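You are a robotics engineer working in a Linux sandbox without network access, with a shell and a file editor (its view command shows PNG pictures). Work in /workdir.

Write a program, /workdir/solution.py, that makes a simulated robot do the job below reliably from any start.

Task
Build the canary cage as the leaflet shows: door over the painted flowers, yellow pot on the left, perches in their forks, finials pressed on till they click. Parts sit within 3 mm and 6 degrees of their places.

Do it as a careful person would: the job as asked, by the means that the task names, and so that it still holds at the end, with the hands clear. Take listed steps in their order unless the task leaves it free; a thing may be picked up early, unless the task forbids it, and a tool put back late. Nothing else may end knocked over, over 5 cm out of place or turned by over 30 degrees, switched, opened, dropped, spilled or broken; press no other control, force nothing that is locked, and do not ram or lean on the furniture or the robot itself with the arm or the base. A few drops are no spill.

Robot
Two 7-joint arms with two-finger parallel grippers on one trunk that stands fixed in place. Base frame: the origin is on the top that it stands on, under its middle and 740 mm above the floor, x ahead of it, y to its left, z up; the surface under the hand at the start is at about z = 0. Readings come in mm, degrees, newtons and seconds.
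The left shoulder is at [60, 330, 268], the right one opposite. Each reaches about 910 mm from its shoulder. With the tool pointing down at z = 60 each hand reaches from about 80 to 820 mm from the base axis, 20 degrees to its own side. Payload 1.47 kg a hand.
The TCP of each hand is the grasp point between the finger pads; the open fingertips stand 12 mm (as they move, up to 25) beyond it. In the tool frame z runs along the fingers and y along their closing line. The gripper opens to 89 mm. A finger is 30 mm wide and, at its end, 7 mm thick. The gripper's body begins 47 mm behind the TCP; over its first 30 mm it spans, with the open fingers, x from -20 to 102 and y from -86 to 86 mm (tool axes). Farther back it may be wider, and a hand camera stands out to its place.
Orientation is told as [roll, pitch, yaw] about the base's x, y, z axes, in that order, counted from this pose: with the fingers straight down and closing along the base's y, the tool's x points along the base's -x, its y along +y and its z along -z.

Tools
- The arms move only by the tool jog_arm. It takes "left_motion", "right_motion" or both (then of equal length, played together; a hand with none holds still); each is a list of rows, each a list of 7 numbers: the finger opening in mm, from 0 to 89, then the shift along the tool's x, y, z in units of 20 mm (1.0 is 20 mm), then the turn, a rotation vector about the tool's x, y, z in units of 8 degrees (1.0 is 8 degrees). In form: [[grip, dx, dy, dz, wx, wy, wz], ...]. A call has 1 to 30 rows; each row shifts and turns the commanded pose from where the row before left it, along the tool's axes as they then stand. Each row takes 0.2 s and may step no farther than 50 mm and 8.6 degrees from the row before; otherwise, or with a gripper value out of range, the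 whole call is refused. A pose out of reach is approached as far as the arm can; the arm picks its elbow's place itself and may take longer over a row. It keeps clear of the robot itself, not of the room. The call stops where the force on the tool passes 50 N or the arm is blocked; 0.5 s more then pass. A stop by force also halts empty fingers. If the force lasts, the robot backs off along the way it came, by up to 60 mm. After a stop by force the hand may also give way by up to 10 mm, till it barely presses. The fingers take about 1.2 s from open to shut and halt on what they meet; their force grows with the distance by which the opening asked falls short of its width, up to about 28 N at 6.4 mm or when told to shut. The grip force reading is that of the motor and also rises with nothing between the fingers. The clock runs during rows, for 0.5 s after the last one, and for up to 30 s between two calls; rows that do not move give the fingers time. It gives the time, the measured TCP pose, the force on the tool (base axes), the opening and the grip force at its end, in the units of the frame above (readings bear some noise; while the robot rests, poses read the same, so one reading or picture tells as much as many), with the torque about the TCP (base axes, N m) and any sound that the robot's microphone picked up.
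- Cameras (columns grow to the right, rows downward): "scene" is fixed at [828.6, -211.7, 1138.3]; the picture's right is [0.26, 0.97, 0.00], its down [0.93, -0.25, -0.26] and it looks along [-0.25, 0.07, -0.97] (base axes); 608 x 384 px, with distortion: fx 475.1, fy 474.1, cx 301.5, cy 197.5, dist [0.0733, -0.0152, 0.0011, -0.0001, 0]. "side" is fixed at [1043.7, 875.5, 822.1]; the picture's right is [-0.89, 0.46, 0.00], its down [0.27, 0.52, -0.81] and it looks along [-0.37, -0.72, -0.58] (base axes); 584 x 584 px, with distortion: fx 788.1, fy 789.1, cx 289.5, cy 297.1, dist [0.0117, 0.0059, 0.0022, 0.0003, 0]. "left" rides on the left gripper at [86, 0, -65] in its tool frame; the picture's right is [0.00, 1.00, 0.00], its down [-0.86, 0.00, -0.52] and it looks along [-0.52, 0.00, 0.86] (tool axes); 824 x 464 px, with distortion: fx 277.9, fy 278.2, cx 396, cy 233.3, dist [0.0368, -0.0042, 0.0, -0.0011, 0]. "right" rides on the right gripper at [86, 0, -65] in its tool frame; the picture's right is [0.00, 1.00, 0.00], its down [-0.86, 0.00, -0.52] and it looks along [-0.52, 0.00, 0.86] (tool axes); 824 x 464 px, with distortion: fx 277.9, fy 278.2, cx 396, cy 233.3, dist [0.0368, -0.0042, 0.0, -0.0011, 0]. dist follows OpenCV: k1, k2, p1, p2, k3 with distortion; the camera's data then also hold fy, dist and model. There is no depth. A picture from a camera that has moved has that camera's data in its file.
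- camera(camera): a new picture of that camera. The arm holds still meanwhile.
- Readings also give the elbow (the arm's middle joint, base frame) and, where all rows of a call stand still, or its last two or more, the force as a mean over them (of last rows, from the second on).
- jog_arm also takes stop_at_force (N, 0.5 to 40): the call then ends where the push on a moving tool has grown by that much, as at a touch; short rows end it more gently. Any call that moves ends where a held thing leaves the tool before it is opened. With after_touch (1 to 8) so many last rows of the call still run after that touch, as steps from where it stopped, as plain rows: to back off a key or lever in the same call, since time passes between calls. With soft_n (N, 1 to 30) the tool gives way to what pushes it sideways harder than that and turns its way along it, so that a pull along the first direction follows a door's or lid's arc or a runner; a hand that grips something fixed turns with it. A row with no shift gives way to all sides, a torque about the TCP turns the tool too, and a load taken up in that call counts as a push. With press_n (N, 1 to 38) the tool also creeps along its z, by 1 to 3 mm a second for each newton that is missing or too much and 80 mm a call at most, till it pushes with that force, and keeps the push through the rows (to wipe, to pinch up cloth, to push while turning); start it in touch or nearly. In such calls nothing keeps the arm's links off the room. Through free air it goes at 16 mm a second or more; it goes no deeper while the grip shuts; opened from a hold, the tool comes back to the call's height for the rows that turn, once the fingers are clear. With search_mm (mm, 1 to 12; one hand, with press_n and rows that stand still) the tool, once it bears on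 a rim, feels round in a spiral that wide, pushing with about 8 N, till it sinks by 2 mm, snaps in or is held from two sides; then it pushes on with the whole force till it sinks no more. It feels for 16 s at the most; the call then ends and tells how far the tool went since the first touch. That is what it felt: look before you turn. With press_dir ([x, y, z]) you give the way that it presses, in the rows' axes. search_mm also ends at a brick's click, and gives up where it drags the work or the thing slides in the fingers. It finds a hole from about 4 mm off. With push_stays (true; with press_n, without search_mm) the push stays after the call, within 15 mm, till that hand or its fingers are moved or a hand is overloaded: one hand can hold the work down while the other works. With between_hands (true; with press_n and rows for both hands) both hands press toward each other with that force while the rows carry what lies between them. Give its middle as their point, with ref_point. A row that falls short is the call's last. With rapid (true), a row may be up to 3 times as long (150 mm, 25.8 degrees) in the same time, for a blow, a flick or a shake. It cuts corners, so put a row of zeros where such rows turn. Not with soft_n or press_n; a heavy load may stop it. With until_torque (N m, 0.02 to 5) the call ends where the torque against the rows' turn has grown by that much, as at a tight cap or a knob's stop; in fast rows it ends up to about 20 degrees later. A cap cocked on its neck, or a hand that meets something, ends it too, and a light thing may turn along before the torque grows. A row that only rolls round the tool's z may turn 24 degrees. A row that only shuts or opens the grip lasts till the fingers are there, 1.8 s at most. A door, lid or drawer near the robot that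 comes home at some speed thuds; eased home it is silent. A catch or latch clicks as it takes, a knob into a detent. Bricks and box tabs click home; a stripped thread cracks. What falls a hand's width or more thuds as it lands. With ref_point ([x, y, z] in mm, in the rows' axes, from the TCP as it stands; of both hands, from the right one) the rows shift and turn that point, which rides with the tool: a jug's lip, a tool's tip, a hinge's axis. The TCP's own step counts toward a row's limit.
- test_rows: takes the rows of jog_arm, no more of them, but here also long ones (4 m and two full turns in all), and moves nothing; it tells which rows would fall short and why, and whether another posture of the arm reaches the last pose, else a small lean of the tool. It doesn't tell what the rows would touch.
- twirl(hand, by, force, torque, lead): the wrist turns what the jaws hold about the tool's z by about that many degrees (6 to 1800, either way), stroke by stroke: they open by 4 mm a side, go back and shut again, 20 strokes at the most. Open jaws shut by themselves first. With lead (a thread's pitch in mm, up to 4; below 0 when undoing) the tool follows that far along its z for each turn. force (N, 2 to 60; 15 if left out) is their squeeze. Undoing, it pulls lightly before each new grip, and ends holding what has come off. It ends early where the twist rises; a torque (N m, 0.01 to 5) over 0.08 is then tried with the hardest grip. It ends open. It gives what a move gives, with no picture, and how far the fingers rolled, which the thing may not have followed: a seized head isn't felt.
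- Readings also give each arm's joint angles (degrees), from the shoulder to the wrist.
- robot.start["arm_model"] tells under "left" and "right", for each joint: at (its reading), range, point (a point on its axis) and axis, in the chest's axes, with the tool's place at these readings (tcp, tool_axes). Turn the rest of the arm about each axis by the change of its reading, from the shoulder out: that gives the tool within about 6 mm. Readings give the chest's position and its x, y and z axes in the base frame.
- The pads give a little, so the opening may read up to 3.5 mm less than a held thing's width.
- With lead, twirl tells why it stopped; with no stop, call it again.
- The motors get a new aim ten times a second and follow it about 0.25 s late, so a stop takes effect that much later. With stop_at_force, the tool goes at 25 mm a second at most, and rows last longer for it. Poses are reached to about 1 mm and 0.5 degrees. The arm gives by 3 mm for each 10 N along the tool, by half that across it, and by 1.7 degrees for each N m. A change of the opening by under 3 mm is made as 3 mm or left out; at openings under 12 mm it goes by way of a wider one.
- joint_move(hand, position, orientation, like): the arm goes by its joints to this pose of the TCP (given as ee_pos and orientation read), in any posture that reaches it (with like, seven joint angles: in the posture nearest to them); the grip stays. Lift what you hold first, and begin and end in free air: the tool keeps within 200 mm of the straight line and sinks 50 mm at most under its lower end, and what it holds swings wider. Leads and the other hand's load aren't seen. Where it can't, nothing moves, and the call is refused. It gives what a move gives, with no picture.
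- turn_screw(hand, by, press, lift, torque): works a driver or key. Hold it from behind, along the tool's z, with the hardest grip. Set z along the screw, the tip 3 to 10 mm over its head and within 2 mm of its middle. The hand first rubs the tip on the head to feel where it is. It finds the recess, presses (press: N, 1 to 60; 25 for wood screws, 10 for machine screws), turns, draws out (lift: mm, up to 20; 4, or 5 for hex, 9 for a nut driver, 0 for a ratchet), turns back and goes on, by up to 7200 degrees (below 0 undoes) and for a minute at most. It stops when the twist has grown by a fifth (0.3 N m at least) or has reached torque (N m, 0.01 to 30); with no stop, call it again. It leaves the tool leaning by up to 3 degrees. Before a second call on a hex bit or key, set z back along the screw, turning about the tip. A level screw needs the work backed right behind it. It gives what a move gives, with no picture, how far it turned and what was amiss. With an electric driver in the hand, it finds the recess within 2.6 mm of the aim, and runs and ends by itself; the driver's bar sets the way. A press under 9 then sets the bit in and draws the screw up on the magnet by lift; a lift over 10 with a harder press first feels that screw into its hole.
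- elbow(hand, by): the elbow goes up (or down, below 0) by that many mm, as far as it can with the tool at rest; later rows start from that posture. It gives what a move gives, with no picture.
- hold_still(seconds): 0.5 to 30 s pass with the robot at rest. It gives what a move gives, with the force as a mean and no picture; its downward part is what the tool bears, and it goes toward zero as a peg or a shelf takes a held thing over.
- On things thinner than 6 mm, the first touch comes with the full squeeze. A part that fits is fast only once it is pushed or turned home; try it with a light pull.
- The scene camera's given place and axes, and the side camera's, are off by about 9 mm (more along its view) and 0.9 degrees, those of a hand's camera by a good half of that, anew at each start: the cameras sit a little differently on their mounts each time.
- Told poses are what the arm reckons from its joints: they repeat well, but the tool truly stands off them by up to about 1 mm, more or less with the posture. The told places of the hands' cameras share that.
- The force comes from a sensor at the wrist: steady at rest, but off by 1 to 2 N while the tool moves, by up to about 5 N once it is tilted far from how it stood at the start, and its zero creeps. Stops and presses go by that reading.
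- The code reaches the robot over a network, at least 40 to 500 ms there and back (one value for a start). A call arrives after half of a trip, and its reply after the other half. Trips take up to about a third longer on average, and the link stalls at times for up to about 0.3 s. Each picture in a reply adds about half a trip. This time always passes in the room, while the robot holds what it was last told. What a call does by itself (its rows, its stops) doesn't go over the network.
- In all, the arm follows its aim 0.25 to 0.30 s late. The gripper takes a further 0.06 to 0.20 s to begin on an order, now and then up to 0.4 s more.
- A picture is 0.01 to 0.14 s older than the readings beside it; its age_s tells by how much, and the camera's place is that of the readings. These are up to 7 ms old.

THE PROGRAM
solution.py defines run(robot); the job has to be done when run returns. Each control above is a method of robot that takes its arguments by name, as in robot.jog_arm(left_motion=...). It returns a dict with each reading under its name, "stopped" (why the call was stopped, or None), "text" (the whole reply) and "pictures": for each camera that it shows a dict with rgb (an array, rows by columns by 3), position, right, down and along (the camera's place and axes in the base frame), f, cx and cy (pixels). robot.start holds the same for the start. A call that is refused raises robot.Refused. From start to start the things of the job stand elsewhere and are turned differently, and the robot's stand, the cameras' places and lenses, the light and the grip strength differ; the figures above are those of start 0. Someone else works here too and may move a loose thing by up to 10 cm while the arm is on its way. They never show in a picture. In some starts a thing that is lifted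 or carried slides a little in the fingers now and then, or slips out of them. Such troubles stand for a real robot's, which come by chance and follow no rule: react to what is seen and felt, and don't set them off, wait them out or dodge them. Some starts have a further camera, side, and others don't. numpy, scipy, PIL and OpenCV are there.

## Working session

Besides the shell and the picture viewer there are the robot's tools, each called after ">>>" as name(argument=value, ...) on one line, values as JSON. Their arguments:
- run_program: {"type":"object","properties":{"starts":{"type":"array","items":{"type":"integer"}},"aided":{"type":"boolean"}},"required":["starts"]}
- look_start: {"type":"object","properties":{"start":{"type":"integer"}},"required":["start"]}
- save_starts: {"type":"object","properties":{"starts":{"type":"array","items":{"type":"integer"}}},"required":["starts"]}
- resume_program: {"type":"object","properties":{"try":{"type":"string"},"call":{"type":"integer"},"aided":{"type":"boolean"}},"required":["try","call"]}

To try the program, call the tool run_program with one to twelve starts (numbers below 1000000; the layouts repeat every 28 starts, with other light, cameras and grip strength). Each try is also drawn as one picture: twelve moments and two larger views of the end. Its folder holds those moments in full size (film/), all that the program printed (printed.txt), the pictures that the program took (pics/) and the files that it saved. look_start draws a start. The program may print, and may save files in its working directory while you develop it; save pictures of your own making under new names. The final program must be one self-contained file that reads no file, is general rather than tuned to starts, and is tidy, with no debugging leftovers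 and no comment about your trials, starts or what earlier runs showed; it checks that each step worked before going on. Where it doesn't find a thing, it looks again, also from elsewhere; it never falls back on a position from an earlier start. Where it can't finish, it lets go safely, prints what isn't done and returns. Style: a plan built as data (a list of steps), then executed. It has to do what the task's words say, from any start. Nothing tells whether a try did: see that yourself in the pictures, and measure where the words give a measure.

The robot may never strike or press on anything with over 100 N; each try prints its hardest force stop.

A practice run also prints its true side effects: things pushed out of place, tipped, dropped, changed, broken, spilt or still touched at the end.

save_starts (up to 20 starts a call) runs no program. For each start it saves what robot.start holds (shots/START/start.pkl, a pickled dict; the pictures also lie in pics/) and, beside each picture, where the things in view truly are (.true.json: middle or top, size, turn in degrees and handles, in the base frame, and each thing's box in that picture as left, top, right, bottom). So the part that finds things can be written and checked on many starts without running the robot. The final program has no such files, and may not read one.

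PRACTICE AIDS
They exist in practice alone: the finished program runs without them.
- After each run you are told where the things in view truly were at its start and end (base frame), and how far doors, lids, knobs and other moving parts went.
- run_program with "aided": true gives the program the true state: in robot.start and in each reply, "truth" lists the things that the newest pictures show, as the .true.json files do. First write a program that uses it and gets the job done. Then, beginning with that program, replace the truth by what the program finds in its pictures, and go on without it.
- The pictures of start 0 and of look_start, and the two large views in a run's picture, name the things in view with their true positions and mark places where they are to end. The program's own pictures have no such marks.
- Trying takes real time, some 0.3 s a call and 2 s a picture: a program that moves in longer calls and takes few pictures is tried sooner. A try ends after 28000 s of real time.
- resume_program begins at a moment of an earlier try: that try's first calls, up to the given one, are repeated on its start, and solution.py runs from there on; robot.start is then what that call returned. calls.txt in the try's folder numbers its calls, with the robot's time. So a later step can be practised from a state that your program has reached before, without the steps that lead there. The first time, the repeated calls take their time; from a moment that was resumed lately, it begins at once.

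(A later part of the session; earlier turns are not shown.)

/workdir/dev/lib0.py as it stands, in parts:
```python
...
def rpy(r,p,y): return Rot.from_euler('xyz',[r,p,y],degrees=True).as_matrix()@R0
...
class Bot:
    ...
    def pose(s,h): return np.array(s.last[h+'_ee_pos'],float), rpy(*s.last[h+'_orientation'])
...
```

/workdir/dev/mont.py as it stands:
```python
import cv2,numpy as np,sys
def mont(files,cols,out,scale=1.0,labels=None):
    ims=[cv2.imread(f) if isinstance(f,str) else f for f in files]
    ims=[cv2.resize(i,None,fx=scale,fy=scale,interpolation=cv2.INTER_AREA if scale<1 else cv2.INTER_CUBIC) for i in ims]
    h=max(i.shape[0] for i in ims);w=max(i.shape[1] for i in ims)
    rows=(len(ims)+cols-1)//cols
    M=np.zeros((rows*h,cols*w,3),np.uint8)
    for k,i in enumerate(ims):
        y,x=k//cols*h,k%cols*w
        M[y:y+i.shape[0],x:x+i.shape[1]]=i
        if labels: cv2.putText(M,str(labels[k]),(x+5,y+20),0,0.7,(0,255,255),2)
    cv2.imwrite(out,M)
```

```bash
cd /workdir; wc runs/007_start4/calls.txt; tail -c 2500 runs/007_start4/calls.txt
```

```text
  97  388 1761 runs/007_start4/calls.txt
1 1.4 s jog_arm
2 5.3 s joint_move
3 7.8 s jog_arm
4 11.8 s joint_move
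5 14.7 s jog_arm
6 15.0 s camera
7 19.3 s jog_arm
8 19.6 s camera
9 22.5 s jog_arm
10 25.3 s jog_arm
11 25.6 s camera
12 28.1 s jog_arm
13 28.5 s camera
14 31.0 s jog_arm
15 31.2 s camera
16 33.9 s jog_arm
17 35.9 s jog_arm
18 36.1 s camera
19 37.8 s jog_arm
20 38.1 s camera
21 39.8 s jog_arm
22 40.0 s camera
23 43.6 s jog_arm
24 44.8 s hold_still
25 45.1 s camera
26 48.6 s jog_arm
27 48.9 s camera
28 52.5 s jog_arm
29 52.8 s camera
30 55.1 s jog_arm
31 55.4 s camera
32 57.7 s jog_arm
33 58.0 s camera
34 60.9 s jog_arm
35 61.1 s camera
36 63.8 s jog_arm
37 65.4 s jog_arm
38 67.2 s jog_arm
39 68.5 s jog_arm
40 70.0 s jog_arm
41 71.4 s jog_arm
42 75.0 s jog_arm
43 75.2 s camera
44 77.3 s jog_arm
45 79.0 s jog_arm
46 79.2 s camera
47 83.5 s jog_arm
48 84.8 s hold_still
49 85.0 s camera
50 87.9 s jog_arm
51 88.2 s camera
52 91.2 s jog_arm
53 91.5 s camera
54 94.6 s jog_arm
55 96.6 s jog_arm
56 96.8 s camera
57 97.2 s camera
58 100.0 s jog_arm
59 101.3 s hold_still
60 101.5 s camera
61 103.0 s jog_arm
62 104.2 s jog_arm
63 104.4 s camera
64 106.1 s jog_arm
65 108.5 s jog_arm
66 110.5 s jog_arm
67 110.7 s camera
68 112.2 s jog_arm
69 113.8 s jog_arm
70 114.0 s camera
71 116.9 s jog_arm
72 118.2 s hold_still
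73 120.5 s jog_arm
74 124.0 s jog_arm
75 124.2 s camera
76 127.6 s jog_arm
77 130.0 s jog_arm
78 131.9 s jog_arm
79 133.6 s jog_arm
80 134.9 s jog_arm
81 137.1 s jog_arm
82 139.0 s jog_arm
83 141.0 s jog_arm
84 144.5 s jog_arm
85 147.8 s jog_arm
86 148.0 s camera
87 151.0 s jog_arm
88 152.6 s jog_arm
89 152.8 s camera
90 154.2 s jog_arm
91 157.6 s jog_arm
92 157.9 s camera
93 160.8 s jog_arm
94 164.6 s jog_arm
95 164.8 s camera
96 167.7 s jog_arm
97 167.9 s camera
```

>>> resume_program(try="007_start4", call=83)

```text
start 4: the program ran to its end; ended at 182 s after 19 calls; force stops 1, the hardest at 57 N; side effects: cage leaflet is still touched; picture: runs/008_start4/film.png
truly, at the start (base frame, mm): cage base middle [590.0, -170.0, 17.0], turned 90.0 degrees; floor tray middle [676.0, -432.0, 23.0], turned 86.0 degrees; cage roof middle [493.0, -468.0, 65.0], turned 86.0 degrees; corner post middle [430.0, 253.0, 106.0], turned 90.0 degrees; corner post middle [485.0, 253.0, 106.0], turned 90.0 degrees; corner post middle [540.0, 253.0, 106.0], turned 90.0 degrees; corner post middle [595.0, 253.0, 106.0], turned 90.0 degrees; door panel middle [570.0, 95.0, 84.0], turned 90.0 degrees; back panel middle [527.0, 95.0, 84.0], turned -90.0 degrees; end panel middle [470.0, 130.0, 84.0], turned 90.0 degrees; end panel middle [422.0, 130.0, 84.0], turned 90.0 degrees; perch middle [625.0, 65.0, 28.0], turned 90.0 degrees; perch middle [668.0, 65.0, 28.0], turned 90.0 degrees; seed pot middle [630.0, 180.0, 29.0], turned 90.0 degrees; water pot middle [667.0, 254.0, 29.0], turned -9.0 degrees; finial middle [748.0, -552.0, 15.0], turned 22.0 degrees
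truly, at the end (base frame, mm): cage base middle [590.0, -170.0, 17.0], turned 90.0 degrees; floor tray middle [676.0, -432.0, 23.0], turned 86.0 degrees; cage roof middle [374.0, -459.0, 63.0], turned 64.0 degrees; corner post middle [430.0, 253.0, 106.0], turned 90.0 degrees; corner post middle [485.0, 253.0, 106.0], turned 90.0 degrees; corner post middle [540.0, 253.0, 106.0], turned 90.0 degrees; corner post middle [520.0, -65.0, 102.0], turned 90.0 degrees; door panel middle [653.0, 91.0, 47.0], turned 91.0 degrees; back panel middle [527.0, 95.0, 84.0], turned -90.0 degrees; end panel middle [470.0, 130.0, 84.0], turned 90.0 degrees; end panel middle [422.0, 130.0, 84.0], turned 90.0 degrees; perch middle [625.0, 65.0, 28.0], turned 90.0 degrees; perch middle [668.0, 62.0, 28.0], turned 90.0 degrees; seed pot middle [630.0, 180.0, 29.0], turned 90.0 degrees; water pot middle [667.0, 255.0, 29.0], turned -8.0 degrees; finial middle [748.0, -552.0, 15.0], turned 22.0 degrees
-547.7, 76.1] [0.4, -1.1, 179.9] F [0.1, 0.5, -0.2] T [-0.09, 0.03, 0.01] w 34.8 0.1 t 162.3 
   j [-16.9, 70.4, -1.9, 31.1, 1.2, 79.4, -17.7] [340.0, -416.9, 316.9]
go [ 830. -590.   60.] r [743.3, -547.6, 76.6] [0.2, -1.4, 179.9] F [0.1, 0.5, 0.2] T [-0.08, 0.0, 0.03] w 34.8 0.1 t 163.4 
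   j [-17.1, 75.1, -1.7, 22.5, 1.0, 83.7, -17.6] [343.0, -419.0, 292.9]
go [ 720. -600.   70.] r [667.4, -592.9, 38.7] [0.0, 0.1, 179.8] F [5.7, 3.5, 18.0] T [0.19, 0.01, -0.05] w 36.5 3.7 t 165.4 
   j [-22.4, 50.4, -1.5, 73.9, 1.4, 55.6, -24.0] [298.9, -430.0, 413.9]
  cam right [ 754.9 -593.1  103.3] 0.019
go [ 520. -400.  380.] r [362.7, -509.5, 117.4] [15.8, 32.5, -158.5] F [0.0, 0.4, -0.2] T [-0.05, -0.04, -0.02] w 36.5 0.4 t 168.5 stopped in row 11 (right hand): the force on the tool passed its limit at 57 N (the readings are from after the stop); the commanded pose is now the measured one
   j [-45.1, -23.2, 17.7, 166.4, 86.7, 18.6, -124.2] [21.9, -269.0, 557.1]
go [ 560. -200.  300.] r [563.6, -201.6, 300.6] [39.5, -0.1, -110.2] F [-0.3, 0.4, -0.2] T [-0.05, -0.06, 0.0] w 35.1 0.0 t 171.5 
   j [-60.3, -44.1, 71.7, 129.5, 32.5, 34.7, -73.3] [7.7, -137.8, 490.0]
go [ 560. -200.  300.] r [563.9, -201.6, 301.4] [0.3, -40.2, 89.6] F [0.3, 0.5, -0.1] T [-0.05, 0.03, 0.05] w 35.1 0.0 t 176.8 
   j [-113.4, -38.4, 87.5, 101.5, 72.9, 104.3, 59.9] [180.0, -185.9, 499.0]
go [ 520. -400.  380.] r [523.5, -402.5, 380.3] [-0.3, -0.3, -179.9] F [-0.2, 0.3, 0.6] T [-0.04, -0.02, 0.03] w 35.1 0.1 t 180.2 
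   j [-110.4, -29.8, 77.6, 90.8, 29.3, 95.9, -31.7] [154.9, -220.0, 527.9]
   j [-103.1, -15.0, 82.7, 92.0, 15.0, 90.4, -20.6] [126.1, -274.0, 553.1]
time: 181.5
left_ee_pos: [520.1, 100.4, 350.1]
left_orientation: [0.1, -0.1, -179.9]
left_contact_force: [-0.1, -0.5, 0.2]
left_torque: [0.09, -0.01, 0.01]
left_grip_width: 0.0
left_finger_force: 22.3
left_joint angles: [5.1, 8.1, 23.6, 87.8, -3.1, 84.8, 28.9]
left_elbow: [147.0, 301.1, 550.9]
right_ee_pos: [523.7, -402.0, 380.3]
right_orientation: [-0.2, -0.4, 180.0]
right_contact_force: [0.2, 0.0, 0.0]
right_torque: [-0.01, 0.02, 0.02]
right_grip_width: 35.1
right_finger_force: 0.2
right_joint angles: [-103.1, -15.0, 82.7, 92.0, 15.0, 90.4, -20.6]
right_elbow: [126.1, -274.0, 553.1]
right hand out of reach, approached as far as the arm can: row 1
chest position: [0.1, 0.1, 267.9]
chest axes: [[1.0, 0.0, 0.0], [0.0, 1.0, 0.0], [0.0, 0.0, 1.0]]
hardest press of base, trunk or arm so far: 69 N
stops so far: 3, the hardest at 57 N
```

```bash
cd /workdir; head -c 3000 runs/008_start4/printed.txt; ls runs/008_start4/pics
```

```text
   j [-7.8, -1.0, 1.6, 114.1, 55.0, 81.8, 67.8] [106.9, -334.9, 562.1]
go [ 600. -400.  250.] r [599.1, -400.1, 250.7] [0.2, -0.2, 180.0] F [-0.3, 0.2, 0.3] T [-0.03, -0.04, 0.01] w 34.8 0.0 t 144.4 
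   j [-8.2, 13.6, 1.0, 96.1, -0.5, 70.4, -7.1] [178.9, -346.0, 540.1]
go [ 700. -520.  150.] r [699.8, -520.5, 150.9] [0.1, -0.2, 179.9] F [0.1, 0.1, 0.5] T [-0.03, 0.01, 0.02] w 34.8 0.1 t 146.2 
   j [-15.7, 44.8, -1.4, 64.7, 0.9, 70.7, -16.9] [293.9, -397.2, 439.0]
go [ 748.5 -552.    90. ] r [730.1, -546.9, 118.7] [0.3, 0.1, 179.8] F [0.0, 0.1, -0.4] T [-0.01, 0.02, 0.02] w 34.8 0.2 t 149.4 stopped in row 9 (right hand): the arm was blocked (upper arm on something outside); the commanded pose is now the measured one
   j [-17.2, 58.2, -1.4, 46.6, 1.0, 75.1, -18.1] [324.1, -412.9, 378.0]
  cam side [1058.2  559.  1000. ] 0.047
  cam left [605.8 100.4 414.8] 0.025
go [ 520. -400.  380.] r [519.6, -399.6, 380.2] [0.4, 0.2, 179.8] F [-0.1, 0.2, 0.2] T [-0.03, -0.01, 0.02] w 34.8 0.2 t 153.1 
   j [-9.4, -2.0, 1.0, 94.2, -0.3, 87.5, -8.3] [101.8, -336.0, 563.1]
right jm [519.8, -399.9, 379.7] [0.3, 0.1, 179.8] j [-9.5, -1.9, 1.0, 94.1, -0.3, 87.6, -8.3] None t 154.1
go [ 700. -520.  150.] r [699.6, -520.3, 150.8] [0.2, -0.1, 179.9] F [-0.1, 0.2, 0.0] T [-0.04, -0.02, 0.02] w 34.8 0.1 t 157.3 
   j [-15.3, 44.5, -2.0, 65.2, 1.2, 70.4, -17.0] [294.0, -396.0, 440.0]
go [ 748.5 -552.    60. ] r [743.0, -547.8, 77.2] [0.2, 0.1, 179.9] F [0.1, 0.1, 0.2] T [-0.04, 0.01, 0.01] w 34.8 0.0 t 160.3 stopped in row 11 (right hand): the arm was blocked (upper arm on something outside); the commanded pose is now the measured one
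   j [-17.0, 66.1, -1.8, 39.0, 1.5, 74.7, -18.0] [336.0, -416.1, 339.2]
  cam side [1058.2  559.  1000. ] 0.018
go [ 748.5 -552.    90. ] r [742.8, -547.7, 76.1] [0.4, -1.1, 179.9] F [0.1, 0.5, -0.2] T [-0.09, 0.03, 0.01] w 34.8 0.1 t 162.3 
   j [-16.9, 70.4, -1.9, 31.1, 1.2, 79.4, -17.7] [340.0, -416.9, 316.9]
go [ 830. -590.   60.] r [743.3, -547.6, 76.6] [0.2, -1.4, 179.9] F [0.1, 0.5, 0.2] T [-0.08, 0.0, 0.03] w 34.8 0.1 t 163.4 
   j [-17.1, 75.1, -1.7, 22.5, 1.0, 83.7, -17.6] [343.0, -419.0, 292.9]
go [ 720. -600.   70.] r [667.4, -592.9, 38.7] [0.0, 0.1, 179.8] F [5.7, 3.5, 18.0] T [0.19, 0.01, -0.05] w 36.5 3.7 t 165.4 
   j [-22.4, 50.4, -1.5, 73.9, 1.4, 55.6, -24.0] [298.9, -430.0, 413.9]
  cam right [ 754.9 -593.1  103.3] 0.019
go [ 520. -400.  380.] r [362.7, -509.5, 117.4] [15.8, 32.5, -158.5] F [0.0, 0.4, -0.2] T [-0.05, -0.04, -0.02] w 36.5 0.4 t 168.5 stopped in row 11 (right hand): the force on the tool passed its limit at 57 N (the readings are from after the stop); the commanded pose is now the measured one
   j [-45.1, -23.2, 17.7, 166.4, 86.7, 18.6, -124.2] [21.9, -269.0, 557.1]
go [ 560. -200.  300.] r [563.6, -201.6, 300.6] [39.5, -0.1, -110.2] F [-0.3, 0.4, -0.2] T [-0.05, -0.06, 0.0] w 35.1 0.0 t 171.5 
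   j [-60.3, -44.1, 71.7, 129.5, 32.5, 34.7, -73.3] [7.7, -137.8, 490.0]
go [ 560. -200.  300.] r [563.9, -201.6, 110_side.json
110_side.png
111_left.json
111_left.png
117_side.json
117_side.png
121_right.json
121_right.png
```

```bash
cd /workdir; python -c "
import sys,cv2;sys.path.insert(0,'dev')
from mont import mont
P='runs/008_start4/pics/'
mont([cv2.resize(cv2.imread(P+'110_side.png')[50:350,50:350],None,fx=2.2,fy=2.2),cv2.resize(cv2.imread(P+'111_left.png')[164:,524:],None,fx=2.2,fy=2.2)],2,'v/a.png')
"
```

```text
(no output)
```

View /workdir/v/a.png

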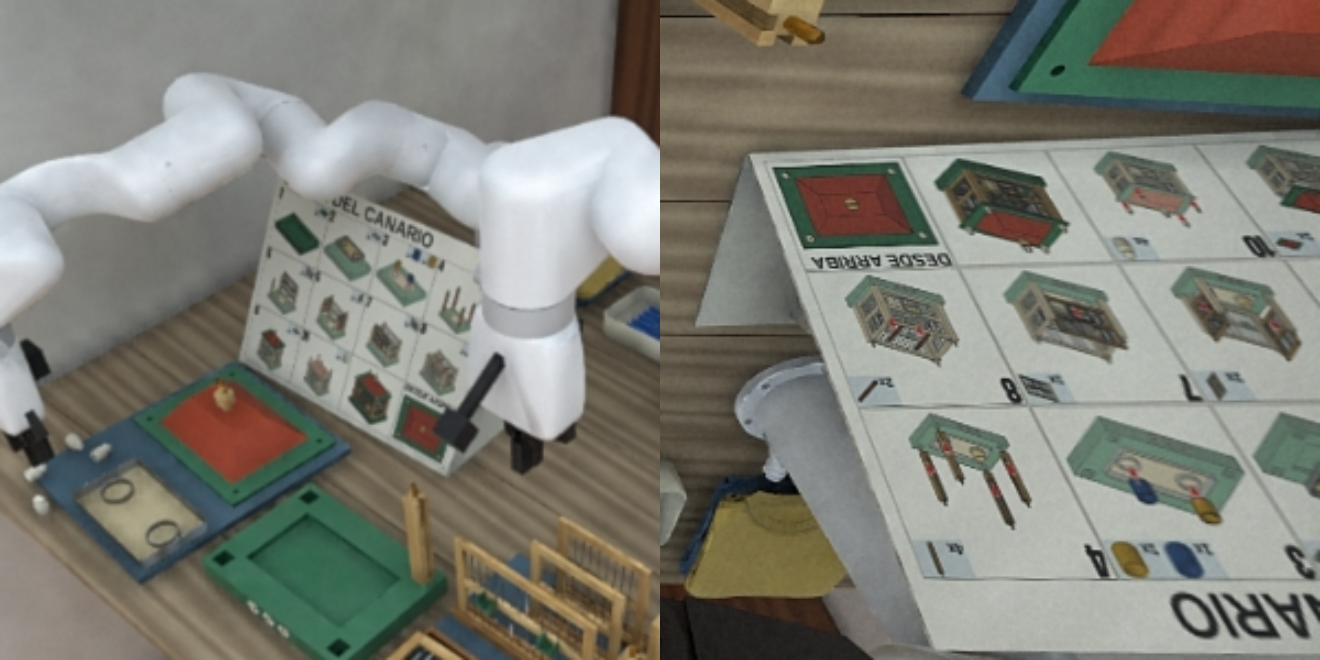

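```bash
mkdir -p /workdir/src && cd /workdir && cat > src/a_models.py <<'E'
"""Builds the canary cage with two arms.

The parts are found by matching their known shapes and colours to camera pictures.  The job is
a list of steps (see make_plan); each step is planned against what was seen, measured again just
before the fingers close and just before the part goes in, and checked afterwards.
Lengths are in mm, angles in degrees, and a pose is a 4 x 4 matrix in the robot's base frame.
"""
import itertools
from dataclasses import dataclass, field
from functools import cached_property

import cv2
import numpy as np
from scipy.optimize import least_squares
from scipy.spatial.transform import Rotation


class Trouble(Exception):
    """Something did not go as meant; the text says what."""


# ------------------------------------------------------------------------------------ geometry

X, Y, Z = 0, 1, 2
inv = np.linalg.inv


def shift(x=0.0, y=0.0, z=0.0):
    """Translation; arrays of numbers give an array of poses."""
    offset = np.stack(np.broadcast_arrays(x, y, z), -1)
    pose = np.broadcast_to(np.eye(4), offset.shape[:-1] + (4, 4)).copy()
    pose[..., :3, 3] = offset
    return pose


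def turn(axis, degrees):
    """Rotation about a coordinate axis; an array of angles gives an array of poses."""
    angle = np.radians(degrees)
    pose = np.broadcast_to(np.eye(4), np.shape(angle) + (4, 4)).copy()
    i, j = (axis + 1) % 3, (axis + 2) % 3
    pose[..., i, i] = pose[..., j, j] = np.cos(angle)
    pose[..., j, i] = np.sin(angle)
    pose[..., i, j] = -np.sin(angle)
    return pose


def flat(x, y, z=0.0, yaw=0.0):
    return shift(x, y, z) @ turn(Z, yaw)


def nudge(six):
    """The pose of a translation and a rotation vector."""
    pose = shift(*six[:3])
    pose[:3, :3] = Rotation.from_rotvec(six[3:6], degrees=True).as_matrix()
    return pose


def as_six(pose):
    return np.r_[pose[:3, 3], Rotation.from_matrix(pose[:3, :3]).as_rotvec(degrees=True)]


def apply(pose, points):
    return points @ np.swapaxes(pose[..., :3, :3], -1, -2) + pose[..., None, :3, 3]


def norm(vectors):
    return np.linalg.norm(vectors, axis=-1)


def unit(vectors):
    return vectors / np.maximum(norm(vectors), 1e-9)[..., None]


def angle_between(a, b):
    return np.degrees(np.arccos(np.clip(np.sum(unit(a) * unit(b), -1), -1, 1)))


def grid(*values):
    return np.array(list(itertools.product(*values)), float)


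@dataclass
class Solid:
    """A box, or a cylinder along its z."""
    pose: np.ndarray
    half: np.ndarray
    round: bool = False

    def moved(self, pose):
        return Solid(pose @ self.pose, self.half, self.round)


def box(length, width, low, high, x=0.0, y=0.0):
    return Solid(shift(x, y, (low + high) / 2), np.array([length, width, high - low]) / 2)


def cylinder(radius, low, high, x=0.0, y=0.0):
    return Solid(shift(x, y, (low + high) / 2), np.array([radius, radius, (high - low) / 2]), True)


def distance_to(solids, points):
    """Signed distance from each point to the nearest solid."""
    points = np.asarray(points, np.float32)
    nearest = np.full(points.shape[:-1], 1e4, np.float32)
    for solid in solids:
        pose = solid.pose.astype(np.float32)
        x, y, z = np.moveaxis(np.abs((points - pose[:3, 3]) @ pose[:3, :3]), -1, 0)
        a, b, c = solid.half.astype(np.float32)
        x, y = (np.hypot(x, y) - a, x - 1e4) if solid.round else (x - a, y - b)
        z = z - c
        outside = np.sqrt(np.maximum(x, 0) ** 2 + np.maximum(y, 0) ** 2 + np.maximum(z, 0) ** 2)
        nearest = np.minimum(nearest, outside + np.minimum(np.maximum(np.maximum(x, y), z), 0))
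    return nearest


def hidden_by(solids, points, eye, grow=-0.4):
    """Which of the points a solid hides from the eye."""
    hidden = np.zeros(len(points), bool)
    for solid in solids:
        start = (points - solid.pose[:3, 3]) @ solid.pose[:3, :3]
        way = (eye - points) @ solid.pose[:3, :3] + 1e-9
        half = solid.half + grow
        a, b = (-half - start) / way, (half - start) / way
        enter, leave = np.minimum(a, b).max(1), np.maximum(a, b).min(1)
        if solid.round:
            size = np.sum(way[:, :2] ** 2, 1)
            middle = -np.sum(start[:, :2] * way[:, :2], 1) / size
            spread = middle ** 2 - (np.sum(start[:, :2] ** 2, 1) - half[0] ** 2) / size
            spread = np.sqrt(np.maximum(spread, 0))
            enter, leave = np.maximum(enter, middle - spread), np.minimum(leave, middle + spread)
        hidden |= np.maximum(enter, 0) < np.minimum(leave, 1)
    return hidden


# ------------------------------------------------------------------------------------- gripper

DOWN = np.diag([-1.0, 1.0, -1.0, 1.0])      # the tool at roll, pitch and yaw 0
EYE = shift(86, 0, -65) @ turn(Y, -31.1) @ turn(Z, 90)      # a hand's camera in the tool frame


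def fingertip(opening):
    """How far the fingertips stand beyond the TCP."""
    return np.sqrt(55 ** 2 - (opening / 2 - 9) ** 2) - 30.04


def gripper_spheres(opening):
    """Rows of x, y, z and radius that cover the hand; the radii include a safety margin."""
    tip, y = fingertip(opening), opening / 2
    knuckle = 42 + 0.42 * opening, -46 - 0.2 * opening
    side = [(x, y + 3.5, tip - 3.5, 4.4) for x in (-12.5, -4, 4, 12.5)]
    side += [(x, y + 7, tip - z, 8.5) for x in (-9.5, 0, 9.5) for z in (15, 26, 37)]
    side += [(x, y + 9, tip - 52, 12) for x in (-7, 7)]
    side += [(0, (y + 9 + knuckle[0]) / 2, (tip - 50 + knuckle[1]) / 2, 14), (0, *knuckle, 17)]
    side += [(x, 40, -60, 18) for x in (-9, 25)] + [(8, 24, z, 35) for z in (-77, -110, -145)]
    middle = [(85, 0, -77, 29), (55, 0, -105, 18), (-42, 0, -97, 29), (-42, 0, -124, 29),
              (0, 0, -180, 52), (0, 0, -225, 55), (0, 0, -270, 55)]
    return np.vstack([side, np.array(side) * (1, -1, 1, 1), middle])


def finger_solids(opening):
    """What the hand's own camera sees of the fingers."""
    tip, solids = fingertip(opening), []
    for sign in (-1, 1):
        solids += [box(34, 9, tip - 45, tip + 1, y=sign * (opening / 2 + 3.5)),
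                   box(34, 16, tip - 60, tip - 8, y=sign * (opening / 2 + 7)),
                   box(34, 46, tip - 90, tip - 48, y=sign * (opening / 2 + 23))]
    return solids


@dataclass
class Grasp:
    tool: np.ndarray        # the tool's pose in the part's frame
    width: float            # of the part between the pads
    opening: float          # of the fingers on their way in and out
    cost: float = 0.0
    steady: bool = True     # good enough to fit the part into the cage with


def pinch(at, width, gap, cost=0.0, steady=True):
    """The grasp that has its fingertips at the pose `at`."""
    return Grasp(at @ shift(z=-fingertip(width)), width, width + 2 * gap, cost, steady)


def from_above(x, y, z, yaw, tilt=0.0):
    """Fingers down, the camera toward `yaw`; a tilt above 0 swings the camera upward."""
    return flat(x, y, z, yaw + 180) @ DOWN @ turn(Y, tilt)


# --------------------------------------------------------------------------------- part models

def line(a, b, spacing=8.0):
    """Points along an edge, each followed by the edge's direction."""
    a, b = np.array(a, float), np.array(b, float)
    count = max(3, int(norm(b - a) / spacing))
    along = (np.arange(count)[:, None] + 1) / (count + 1)
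    return np.c_[a + (b - a) * along, np.tile(unit(b - a), (count, 1))]


def loop(corners, spacing=8.0):
    return np.vstack([line(a, b, spacing) for a, b in zip(corners, np.roll(corners, -1, 0))])


def corners(length, width, z, x=0.0, y=0.0):
    return np.array([(x + a * length / 2, y + b * width / 2, z)
                     for a, b in ((-1, -1), (1, -1), (1, 1), (-1, 1))])


def rectangle(length, width, z, x=0.0, y=0.0, spacing=8.0):
    return loop(corners(length, width, z, x, y), spacing)


def uprights(length, width, low, high, x=0.0, y=0.0, spacing=8.0):
    return np.vstack([line(p, p + (0, 0, high - low), spacing)
                      for p in corners(length, width, low, x, y)])


def circle(radius, z, x=0.0, y=0.0, count=24):
    a = np.arange(count) * 2 * np.pi / count
    return np.c_[x + radius * np.cos(a), y + radius * np.sin(a), z + 0 * a,
                 -np.sin(a), np.cos(a), 0 * a]


def marks(colour, points, weight=1.0):
    """Points that show a colour, or (with a weight below 0) that lie just beside it."""
    return colour, np.asarray(points, float)[:, :3], weight


@dataclass
class Model:
    """Shape and looks of one kind of thing.  Its origin is the middle of its underside."""
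    colours: tuple
    solids: list
    edges: list                                         # sharp edges, as from line()
    marks: list = field(default_factory=list)           # for finding it from afar
    outlines: list = field(default_factory=list)        # (r, z) runs of surfaces turned about z
    opaque: list = None                                 # where that differs from the solids
    rests: list = field(default_factory=lambda: [np.eye(4)])    # ways to lie on a level top
    symmetry: np.ndarray = field(default_factory=lambda: np.eye(4)[None])
    grasps: list = field(default_factory=list)
    round: bool = False
    lift: float = 30.0                                  # rise that frees it from where it is kept

    @cached_property
    def spheres(self):
        """Rows of x, y, z and radius that stand for the thing while it is carried."""
        rows = []
        for solid in self.solids:
            radius = solid.half.min()
            reach = solid.half - radius
            centres = grid(*[np.linspace(-r, r, 1 + int(np.ceil(r / 11))) for r in reach])
            grown = radius * (1.1 if solid.round else 1.3)
            rows.append(np.c_[apply(solid.pose, centres), np.full(len(centres), grown)])
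        return np.vstack(rows)

    @cached_property
    def middle(self):
        return (self.spheres[:, :3].min(0) + self.spheres[:, :3].max(0)) / 2

    @cached_property
    def size(self):
        return 2 * (norm(self.spheres[:, :3] - self.middle) + self.spheres[:, 3]).max()


SOCKETS = ((-105, -70), (105, -70), (105, 70), (-105, 70))
BASE_TOP, POST_TOP, PIN_TOP, ROOF_TOP, MAT_TOP = 34.0, 175.0, 194.0, 182.0, 14.0
HALF_TURN = turn(Z, np.array([0, 180]))
ANY_TURN = turn(Z, np.arange(0, 360, 15))


def base_model():
    return Model(
        ('green',), [box(250, 180, 0, 34)],
        [rectangle(250, 180, 34), rectangle(172, 102, 34), rectangle(250, 180, 0, spacing=20)]
        + [rectangle(21, 21, 34, x, y, spacing=4) for x, y in SOCKETS],
        [marks('green', grid(np.linspace(-115, 115, 8), np.linspace(-80, 80, 6), [34])),
         marks('green', rectangle(280, 210, 25, spacing=25), -0.7)],
        symmetry=HALF_TURN, lift=0.0,
        grasps=[pinch(from_above(x, y, 27, yaw + side), 39, 8)
                for x, y, yaw in ((0, 70.5, 0), (0, -70.5, 0), (105.5, 0, 90), (-105.5, 0, 90))
                for side in (0, 180)])


def tray_model():
    walls = [box(170, 1.5, 0, 18, y=s * 49.25) for s in (-1, 1)]
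    walls += [box(1.5, 100, 0, 18, x=s * 84.25) for s in (-1, 1)]
    return Model(
        ('sand', 'grey'),
        walls + [box(170, 100, 0, 3.5)] + [cylinder(21.5, 3.5, 12.3, x) for x in (-55, 55)],
        [rectangle(170, 100, 18), rectangle(167, 97, 3.5)]
        + [circle(r, 12.3, x) for x in (-55, 55) for r in (19, 21.5)],
        [marks('sand', grid(np.linspace(-75, 75, 9), (-38, -30, 30, 38), [6])),
         marks('sand', grid((-55, -20, 0, 20, 55), [0], [6]), 0.3),
         marks('sand', rectangle(192, 122, 10, spacing=16), -1.0)],
        symmetry=HALF_TURN, lift=40.0,
        grasps=[pinch(from_above(x, -49.25, 9, yaw), 1.5, 7, abs(x) / 20)
                for yaw in (0, 180) for x in (0, -20, 20)])


def roof_model():
    return Model(
        ('green', 'red'),
        [box(244, 174, 0, 7), box(180, 130, 7, 20), box(150, 108, 20, 35), box(110, 70, 35, 49),
         cylinder(13, 49, 74), box(28, 5, 74, 101)],
        [rectangle(244, 174, 7), rectangle(180, 130, 7, spacing=10)]
        + [circle(4, 7, x, y, 10) for x, y in SOCKETS],
        [marks('red', grid(np.linspace(-75, 75, 6), (-50, -25, 25, 50), [20])),
         marks('green', rectangle(220, 156, 7, spacing=22)),
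         marks('green', rectangle(270, 200, 7, spacing=25), -0.5)],
        opaque=[box(244, 174, 0, 7), box(150, 106, 7, 20), box(110, 72, 20, 35),
                box(80, 44, 35, 49), cylinder(13, 49, 74)],
        symmetry=HALF_TURN, lift=50.0,
        grasps=[pinch(from_above(0, 0, 57 + abs(tilt) / 6, yaw, tilt), 26, 9, abs(yaw) / 40)
                for yaw in (0, -25, 25) for tilt in (0, -15, 15)])


def post_model():
    """The grooves are in the +x and +y faces."""
    grooves = [loop([(5.4, -3.7, 165), (10, -3.7, 165), (10, 3.7, 165), (5.4, 3.7, 165)]),
               loop([(-3.7, 5.4, 165), (-3.7, 10, 165), (3.7, 10, 165), (3.7, 5.4, 165)])]
    return Model(
        ('wood',), [box(20, 20, 0, 165), cylinder(3, 165, 184)],
        [rectangle(20, 20, 165, spacing=2.5), rectangle(20, 20, 2, spacing=2.5),
         uprights(20, 20, 2, 165)] + [np.delete(g, slice(3, 6), 0) for g in grooves],
        [marks('wood', grid([0], [0], np.linspace(8, 158, 16))),
         marks('wood', np.vstack([grid((-19, 19), (-19, 19), np.linspace(8, 158, 6)),
                                  grid([0], [0], (-10, -18))]), -0.7)],
        outlines=[[(3, 166), (3, 180)]],
        rests=[np.eye(4)] + [shift(z=10) @ turn(Y, 90) @ turn(Z, a) for a in range(0, 360, 90)],
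        lift=36.0,
        grasps=[pinch(from_above(0, 0, 152, yaw, tilt) @ shift(z=10), 20, 7,
                      (tilt / 30) ** 2, abs(tilt) <= 30)
                for yaw in range(0, 360, 90) for tilt in (0, -15, 15, -30, 30)])


def panel_model(length, forks):
    """The forks stand out of the +y face."""
    end = length / 2
    frame = [box(12, 6, 0, 140, x=s * (end - 6)) for s in (-1, 1)]
    frame += [box(length, 6, z, z + 12) for z in (0, 62, 128)]
    holders = [box(21, 14, 63, 81, x, 10) for x in (-44, 44) if forks]
    edges = []
    for y in (-3, 3):
        edges += [line((12 - end, y, z), (end - 12, y, z)) for z in (0, 128, 140)]
        edges += [line((x, y, 3), (x, y, 137)) for x in (-end, end)]
    edges += [line((x, -3.5, z), (x, 3.5, z), 1.2) for x in (-end, end) for z in (2, 138)]
    grasps = []
    for yaw, x, depth, tilt in grid((0, 180), (0, 28, 48, 68), (19, 32), range(-40, 41, 10)):
        at = turn(Z, yaw) @ from_above(x, 0, 134, 0, tilt) @ shift(z=depth - 6)
        grasp = pinch(at, 6, 7, (tilt / 25) ** 2 + (x / 70) ** 2 + (depth - 19) / 60)
        eye = turn(Z, yaw) @ grasp.tool @ EYE
        foot = apply(inv(eye), np.array([[end, 0, 0]]))[0]
        if x < end - 26 and eye[X, 3] > end + 8 and -0.75 < foot[Y] / foot[Z] < 0.1:
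            grasps.append(grasp)
    return Model(
        ('wood',), [box(length, 6, 0, 140)] + holders, edges,
        [marks('wood', np.vstack([grid(np.linspace(6 - end, end - 6, 9), [0], (68, 134)),
                                  grid((6 - end, end - 6), [0], (40, 100))]))],
        opaque=frame + holders, symmetry=np.eye(4)[None] if forks else HALF_TURN,
        grasps=grasps)


def perch_model():
    """Its z runs along the stick, from the middle."""
    rolls = turn(Z, np.arange(0, 360, 10))
    return Model(
        ('bark',), [cylinder(6, -65, 65)], [],
        [marks('bark', grid([0], [0], np.linspace(-60, 60, 14))),
         marks('bark', np.vstack([grid([0], (-12, 12), np.linspace(-60, 60, 7)),
                                  grid([0], [0], (-78, -72, 72, 78))]), -0.7)],
        outlines=[[(0, -65), (6, -65), (6, 65), (0, 65)]],
        rests=[shift(z=6) @ turn(Y, -90)], round=True,
        symmetry=np.vstack([rolls, turn(X, 180) @ rolls]),
        grasps=[pinch(turn(Y, 90) @ from_above(0, 0, 0, 0, tilt) @ shift(z=depth), 12, 4,
                      (tilt / 20) ** 2 + (8 - depth) / 5)
                for tilt in (0, -12, 12, -24, 24) for depth in (7, 4)])


def lathe_grasps(width, gap, heights, slants):
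    """Grasps across a round part: the fingertips' edge crosses its axis at one of the heights."""
    grasps = []
    for tilt, height, aside in grid(slants, heights, (-9, -4, 0, 4, 9)):
        cost = (height - heights[0]) / 10 + (aside / 14) ** 2 + min(abs(tilt), 60) / 80
        if abs(tilt) <= 60 and (tilt or not aside):
            at = from_above(0, 0, height, 0, tilt) @ shift(x=aside)
            grasps.append(pinch(at, width, gap, cost, abs(tilt) <= 45))
    for tilt, depth in grid((-120, -105, -90, -75, 75, 90, 105, 120), (0.22 * width, 0.3 * width)):
        at = from_above(0, 0, heights[1], 0, tilt) @ shift(z=depth)
        grasps.append(pinch(at, width, gap, 1.2 - depth / width, False))
    return grasps


def pot_model(colour):
    return Model(
        (colour,), [cylinder(18, 0, 30)], [],
        [marks(colour, grid((-9, 0, 9), (-9, 0, 9), (6, 15, 24))),
         marks(colour, np.vstack([circle(28, 15, count=12), grid([0], [0], (-14, 44))]), -0.6)],
        outlines=[[(0, 0), (16.5, 0), (17.5, 3), (18, 30), (15, 30), (15, 3)]],
        rests=[np.eye(4), shift(z=18) @ turn(Y, -90), shift(z=30) @ turn(Y, 180)],
        round=True, symmetry=ANY_TURN, lift=40.0,
        grasps=lathe_grasps(36, 7, (12, 16, 20), (0, -15, 15, -30, 30, -45, 45, -60, 60)))


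def finial_model():
    lengthwise = [pinch(shift(z=14.5) @ turn(X, 90) @ from_above(0, 0, -5, yaw), 29, 5, 2.5, False)
                  for yaw in (0, 180)]
    return Model(
        ('white',), [cylinder(9, 0, 17), cylinder(6, 17, 28)], [],
        [marks('white', np.vstack([grid((-4, 4), (-4, 4), (3, 8, 13)), grid([0], [0], (19, 23))])),
         marks('white', np.vstack([circle(15, 8, count=10), circle(12, 24, count=6),
                                   grid([0], [0], (-8, 36))]), -0.8)],
        outlines=[[(4, 6), (4, 0), (9, 0), (9, 16), (6, 19), (7.5, 22), (0, 29)]],
        rests=[np.eye(4), shift(z=9) @ turn(Y, -90)], round=True, symmetry=ANY_TURN, lift=40.0,
        grasps=lathe_grasps(18, 5, (3, 6, 9), (0, -15, 15, -30, 30, -45, 45, -60, 60)) + lengthwise)


POST, PERCH, FINIAL = post_model(), perch_model(), finial_model()
LONG_PANEL, END_PANEL = panel_model(197, True), panel_model(127, False)

# The kit board: a mat with racks that keep the wooden parts.
RACKED = (
    [(f'post {i + 1}', POST, flat(25 - 55 * i, 118, MAT_TOP, 90)) for i in range(4)]
    + [('back panel', LONG_PANEL, flat(-50, -40, MAT_TOP, -90)),
       ('end panel 1', END_PANEL, flat(-148, -5, MAT_TOP, 90)),
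       ('end panel 2', END_PANEL, flat(-100, -5, MAT_TOP, 90)),
       ('door panel', LONG_PANEL, flat(5, -40, MAT_TOP, 90))]
    + [(f'perch {i + 1}', PERCH, flat(55 + 43 * i, -70, 28, 90) @ turn(Y, -90)) for i in range(2)])


def board_model():
    racks = [(201, 36, 34, -57.5, 118), (23, 138, 28, -148, -5), (23, 138, 28, -100, -5),
             (23, 208, 28, -50, -40), (23, 208, 28, 5, -40)]
    cradles = [box(21, 8, MAT_TOP, 28, x, -70 + y) for x in (55, 98) for y in (-45, 45)]
    bare = np.vstack([grid((120, 140, 160), np.linspace(-140, 140, 8), [MAT_TOP]),
                      grid((-160, -120, -80), (-140, -100), [MAT_TOP])])
    return Model(
        ('mat', 'wood'),
        [box(340, 300, 0, MAT_TOP)] + [box(a, b, MAT_TOP, z, x, y) for a, b, z, x, y in racks]
        + cradles,
        [rectangle(340, 300, MAT_TOP)] + [rectangle(*rack, spacing=12) for rack in racks],
        [marks('mat', bare), marks('mat', rectangle(366, 326, 7, spacing=30), -1.0),
         marks('wood', np.vstack([rectangle(a - 8, b - 8, z, x, y, 40) for a, b, z, x, y in racks]))])


def leaflet_model():
    slope = turn(X, 62)
    return Model(
        ('paper',), [box(430, 299, -10, 2, y=148.5).moved(slope), box(424, 195, 0, 4, y=97)],
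        [loop(apply(slope, corners(424, 297, 0, y=148.5)), 12)],
        [marks('paper', apply(slope, grid(np.linspace(-200, 200, 13), np.linspace(12, 285, 8), [0]))),
         marks('paper', apply(slope, rectangle(456, 329, 0, y=148.5, spacing=30)[:, :3]), -1.0)],
        opaque=[box(424, 297, -3, 0, y=148.5).moved(slope)])


class Part:
    """One thing in the room.  It rides on its holder: another part, an arm or nothing."""

    def __init__(self, name, model):
        self.name, self.model = name, model
        self.holder = self.local = None

    @property
    def known(self):
        return self.local is not None

    @property
    def pose(self):
        return self.local if self.holder is None else self.holder.pose @ self.local

    @pose.setter
    def pose(self, pose):
        self.local = pose if self.holder is None else inv(self.holder.pose) @ pose

    def put(self, pose, holder=None):
        self.holder = holder
        self.pose = pose

    @property
    def middle(self):
        return apply(self.pose, self.model.middle[None])[0]

    def solids(self, opaque=False):
        pose = self.pose
        return [s.moved(pose) for s in (opaque and self.model.opaque or self.model.solids)]
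E
cat > src/c_arm.py <<'E'


# ---------------------------------------------------------------------------------------- arms

UPPER_ARM, FOREARM, HAND = (52.5, 0, 293), (-77.5, 0, 342.5), (-76, 0, 246.8)
JOINT_LOW = np.array([-150, -70, -1, 43, -150, 14, -166])
JOINT_HIGH = np.array([150, 100, 1, 162, 150, 150, 166])
# Spheres that cover the upper arm and the forearm, each in the frame of its link.
UPPER_SPHERES = np.array([(10, 0, 90, 68), (25, 0, 140, 70), (42, 0, 190, 62), (52, 0, 293, 72)])
FOREARM_SPHERES = np.array([(-40, 0, 70, 66), (-77, 0, 150, 55), (-77, 0, 250, 55), (-77, 0, 342, 68)])


class Kinematics:
    """One arm with its third joint at zero, which keeps the elbow up."""

    def __init__(self, shoulder):
        self.shoulder = np.array(shoulder, float)

    def links(self, q):
        """Poses of upper arm, forearm and tool."""
        upper = shift(*self.shoulder) @ turn(Z, q[..., 0]) @ turn(Y, q[..., 1]) @ turn(Z, q[..., 2])
        fore = upper @ shift(*UPPER_ARM) @ turn(Y, q[..., 3])
        wrist = fore @ shift(*FOREARM) @ turn(Z, q[..., 4]) @ turn(Y, q[..., 5])
        return upper, fore, wrist @ shift(*HAND) @ turn(Z, q[..., 6] + 180)

    def tool(self, q):
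        return self.links(q)[2]

    def joints(self, tools):
        """Joint angles for tool poses, and whether each is well within reach."""
        one, two = norm(UPPER_ARM), norm(FOREARM)
        lean_one, lean_two = (np.arctan2(link[X], link[Z]) for link in (UPPER_ARM, FOREARM))
        axis = tools[..., :3, Z]
        flange = tools[..., :3, 3] - HAND[Z] * axis - self.shoulder
        forearm = unit(flange * (1, 1, 0))
        for _ in range(14):
            wrist = flange + HAND[X] * unit(forearm - axis * np.sum(forearm * axis, -1)[..., None])
            bend = np.arccos(np.clip((norm(wrist) ** 2 - one ** 2 - two ** 2) / (2 * one * two), -1, 1))
            swing = np.arctan2(wrist[..., Y], wrist[..., X])
            pitch = (np.arctan2(norm(wrist[..., :2]), wrist[..., Z]) - lean_one
                     - np.arctan2(two * np.sin(bend), one + two * np.cos(bend)))
            elbow = bend + lean_one - lean_two
            out = np.sin(pitch + elbow)
            forearm = 0.2 * forearm + 0.8 * np.stack(
                [out * np.cos(swing), out * np.sin(swing), np.cos(pitch + elbow)], -1)
        fore = turn(Z, np.degrees(swing)) @ turn(Y, np.degrees(pitch + elbow))
        m = np.swapaxes(fore, -1, -2) @ tools @ turn(Z, 180)
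        q = np.degrees(np.stack([
            swing, pitch, 0 * swing, elbow, np.arctan2(m[..., 1, 2], m[..., 0, 2]),
            np.arccos(np.clip(m[..., 2, 2], -1, 1)), np.arctan2(m[..., 2, 1], -m[..., 2, 0])], -1))
        reached = norm(self.tool(q)[..., :3, 3] - tools[..., :3, 3]) < 0.5
        return q, reached & np.all((q >= JOINT_LOW) & (q <= JOINT_HIGH), -1)

    def clearance(self, q, hand_spheres, solids):
        """Smallest gap between the solids and the arm with its hand, for each row of q."""
        sets = UPPER_SPHERES, FOREARM_SPHERES, hand_spheres
        points = np.concatenate([apply(link, s[:, :3]) for link, s in zip(self.links(q), sets)], -2)
        radii = np.broadcast_to(np.concatenate([s[:, 3] for s in sets]), points.shape[:-1])
        gaps = points[..., Z] - radii
        for solid in solids:
            reach = np.abs(solid.pose[:3, :3]) @ solid.half + 30
            near = np.all(np.abs(points - solid.pose[:3, 3]) < reach + radii[..., None], -1)
            gaps[near] = np.minimum(gaps[near], distance_to([solid], points[near]) - radii[near])
        return gaps.min(-1)

    @staticmethod
    def strain(q):
        """A cost for postures that are stretched, twisted or near a singular wrist."""
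        return ((np.maximum(66 - q[..., 3], 0) / 18) ** 2 + (np.maximum(35 - q[..., 5], 0) / 15) ** 2
                + (np.maximum(np.abs(q[..., 6]) - 130, 0) / 45) ** 2 + (q[..., 6] / 400) ** 2)

    def straight(self, start, goal, step=25.0):
        """Joint angles along the straight way between two tool poses, or None."""
        q, reached = self.joints(between(start, goal, step, 8.0))
        smooth = len(q) < 2 or np.abs(np.diff(q, axis=0)).max() < 45
        return q if reached.all() and smooth else None

    def climb(self, q, height):
        """Joint angles that lift the tool to a height, drawing it in where reach runs out."""
        tool, path = self.tool(q), [q]
        inward = unit((self.shoulder - tool[:3, 3]) * (1, 1, 0))
        while tool[Z, 3] < height - 1:
            draws = np.arange(0, 80, 6.0)[:, None] * inward + (0, 0, min(30, height - tool[Z, 3]))
            options = shift(*draws.T) @ tool
            angles, reached = self.joints(options)
            reached &= np.abs(angles - path[-1]).max(1) < 45
            if not reached.any():
                break
            tool = options[reached.argmax()]
            path.append(angles[reached.argmax()])
        return path

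    def fill(self, waypoints):
        """The way through some joint angles, in steps that fit into one row of motion."""
        path = [waypoints[0]]
        for a, b in zip(waypoints, waypoints[1:]):
            tools = self.tool(np.linspace(a, b, 13))
            travel = norm(np.diff(tools[:, :3, 3], axis=0)).max() * 12
            spin = max(norm(as_six(step)[3:]) for step in inv(tools[:-1]) @ tools[1:]) * 12
            count = int(np.ceil(max(travel / 32, spin / 7, np.abs(b - a).max() / 10)))
            path += list(np.linspace(a, b, count + 1)[1:])
        return np.array(path)

    def route(self, start, goal, spheres, solids, margin=14.0):
        """A clear way from one posture to another: up, across and down.  None if there is none."""
        def clear(waypoints, gap):
            path = self.fill(waypoints)
            dense = np.vstack([path, (path[1:] + path[:-1]) / 2])
            return self.clearance(dense, spheres, solids).min() >= gap

        tight = np.minimum(self.clearance(np.array([start, goal]), spheres, solids) - 2, margin)
        lowest = min(self.tool(start)[Z, 3], self.tool(goal)[Z, 3])
        for height in np.arange(lowest, 520, 40):
            up, down = self.climb(start, height), self.climb(goal, height)[::-1]
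            if not (clear(up, min(tight[0], 4)) and clear(down, min(tight[1], 4))):
                continue
            drawn_in = (up[-1] + down[0]) / 2
            drawn_in[[1, 3, 4, 5]] = -10, 85, 0, 105
            for across in ([up[-1], down[0]], [up[-1], drawn_in, down[0]]):
                if clear(across, margin):
                    return self.fill(up + across[1:-1] + down)
        return None


def between(start, goal, step, spin):
    """Poses along the straight way from start to goal, both included."""
    change = as_six(inv(start) @ goal)
    count = max(1, int(np.ceil(max(norm(change[:3]) / step, norm(change[3:]) / spin))))
    return np.array([start @ nudge(change * i / count) for i in range(count + 1)])
E
cat > dev/t12.py <<'E'
exec(open('src/a_models.py').read()+open('src/c_arm.py').read())
import time
np.set_printoptions(precision=1,suppress=True,linewidth=200)
K=Kinematics((60,-330,268))
for q,t in(([-17.2,58.2,-1.4,46.6,1.0,75.1,-18.1],[730.1,-546.9,118.7]),([-113.4,-38.4,87.5,101.5,72.9,104.3,59.9],[563.9,-201.6,301.4]),([-7.8,-1.0,1.6,114.1,55.0,81.8,67.8],[520.1,-187.5,332.8])):
    T=K.tool(np.array(q));print(T[:3,3],t,Rotation.from_matrix((T@DOWN)[:3,:3]).as_euler('xyz',degrees=True),K.joints(T))
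print(EYE.round(2))
L=Part('l',leaflet_model());L.put(flat(353.3,-398.7,0,93.7))
for q in([-17.2,58.2,-1.4,46.6,1.0,75.1,-18.1],[-20,50.7,0,69.7,0,59.6,-20]):print(K.clearance(np.array([q]),gripper_spheres(20),L.solids()))
for m in (base_model(),tray_model(),roof_model(),POST,PERCH,FINIAL,LONG_PANEL,END_PANEL,pot_model('blue'),board_model()):print(len(m.grasps),len(m.spheres),m.middle,round(m.size),sum(len(e) for e in m.edges))
print((from_above(0,0,0,0,20)@EYE)[:3,3],(from_above(0,0,0,90,0)@EYE)[:3,3],fingertip(89),fingertip(0))
E
python dev/t12.py
```

```text
Traceback (most recent call last):
  File "/workdir/dev/t12.py", line 1, in <module>
    exec(open('src/a_models.py').read()+open('src/c_arm.py').read())
    ~~~~^^^^^^^^^^^^^^^^^^^^^^^^^^^^^^^^^^^^^^^^^^^^^^^^^^^^^^^^^^^^
  File "<string>", line 416, in <module>
  File "<string>", line 409, in finial_model
ValueError: all the input array dimensions except for the concatenation axis must match exactly, but along dimension 1, the array at index 0 has size 6 and the array at index 2 has size 3
```

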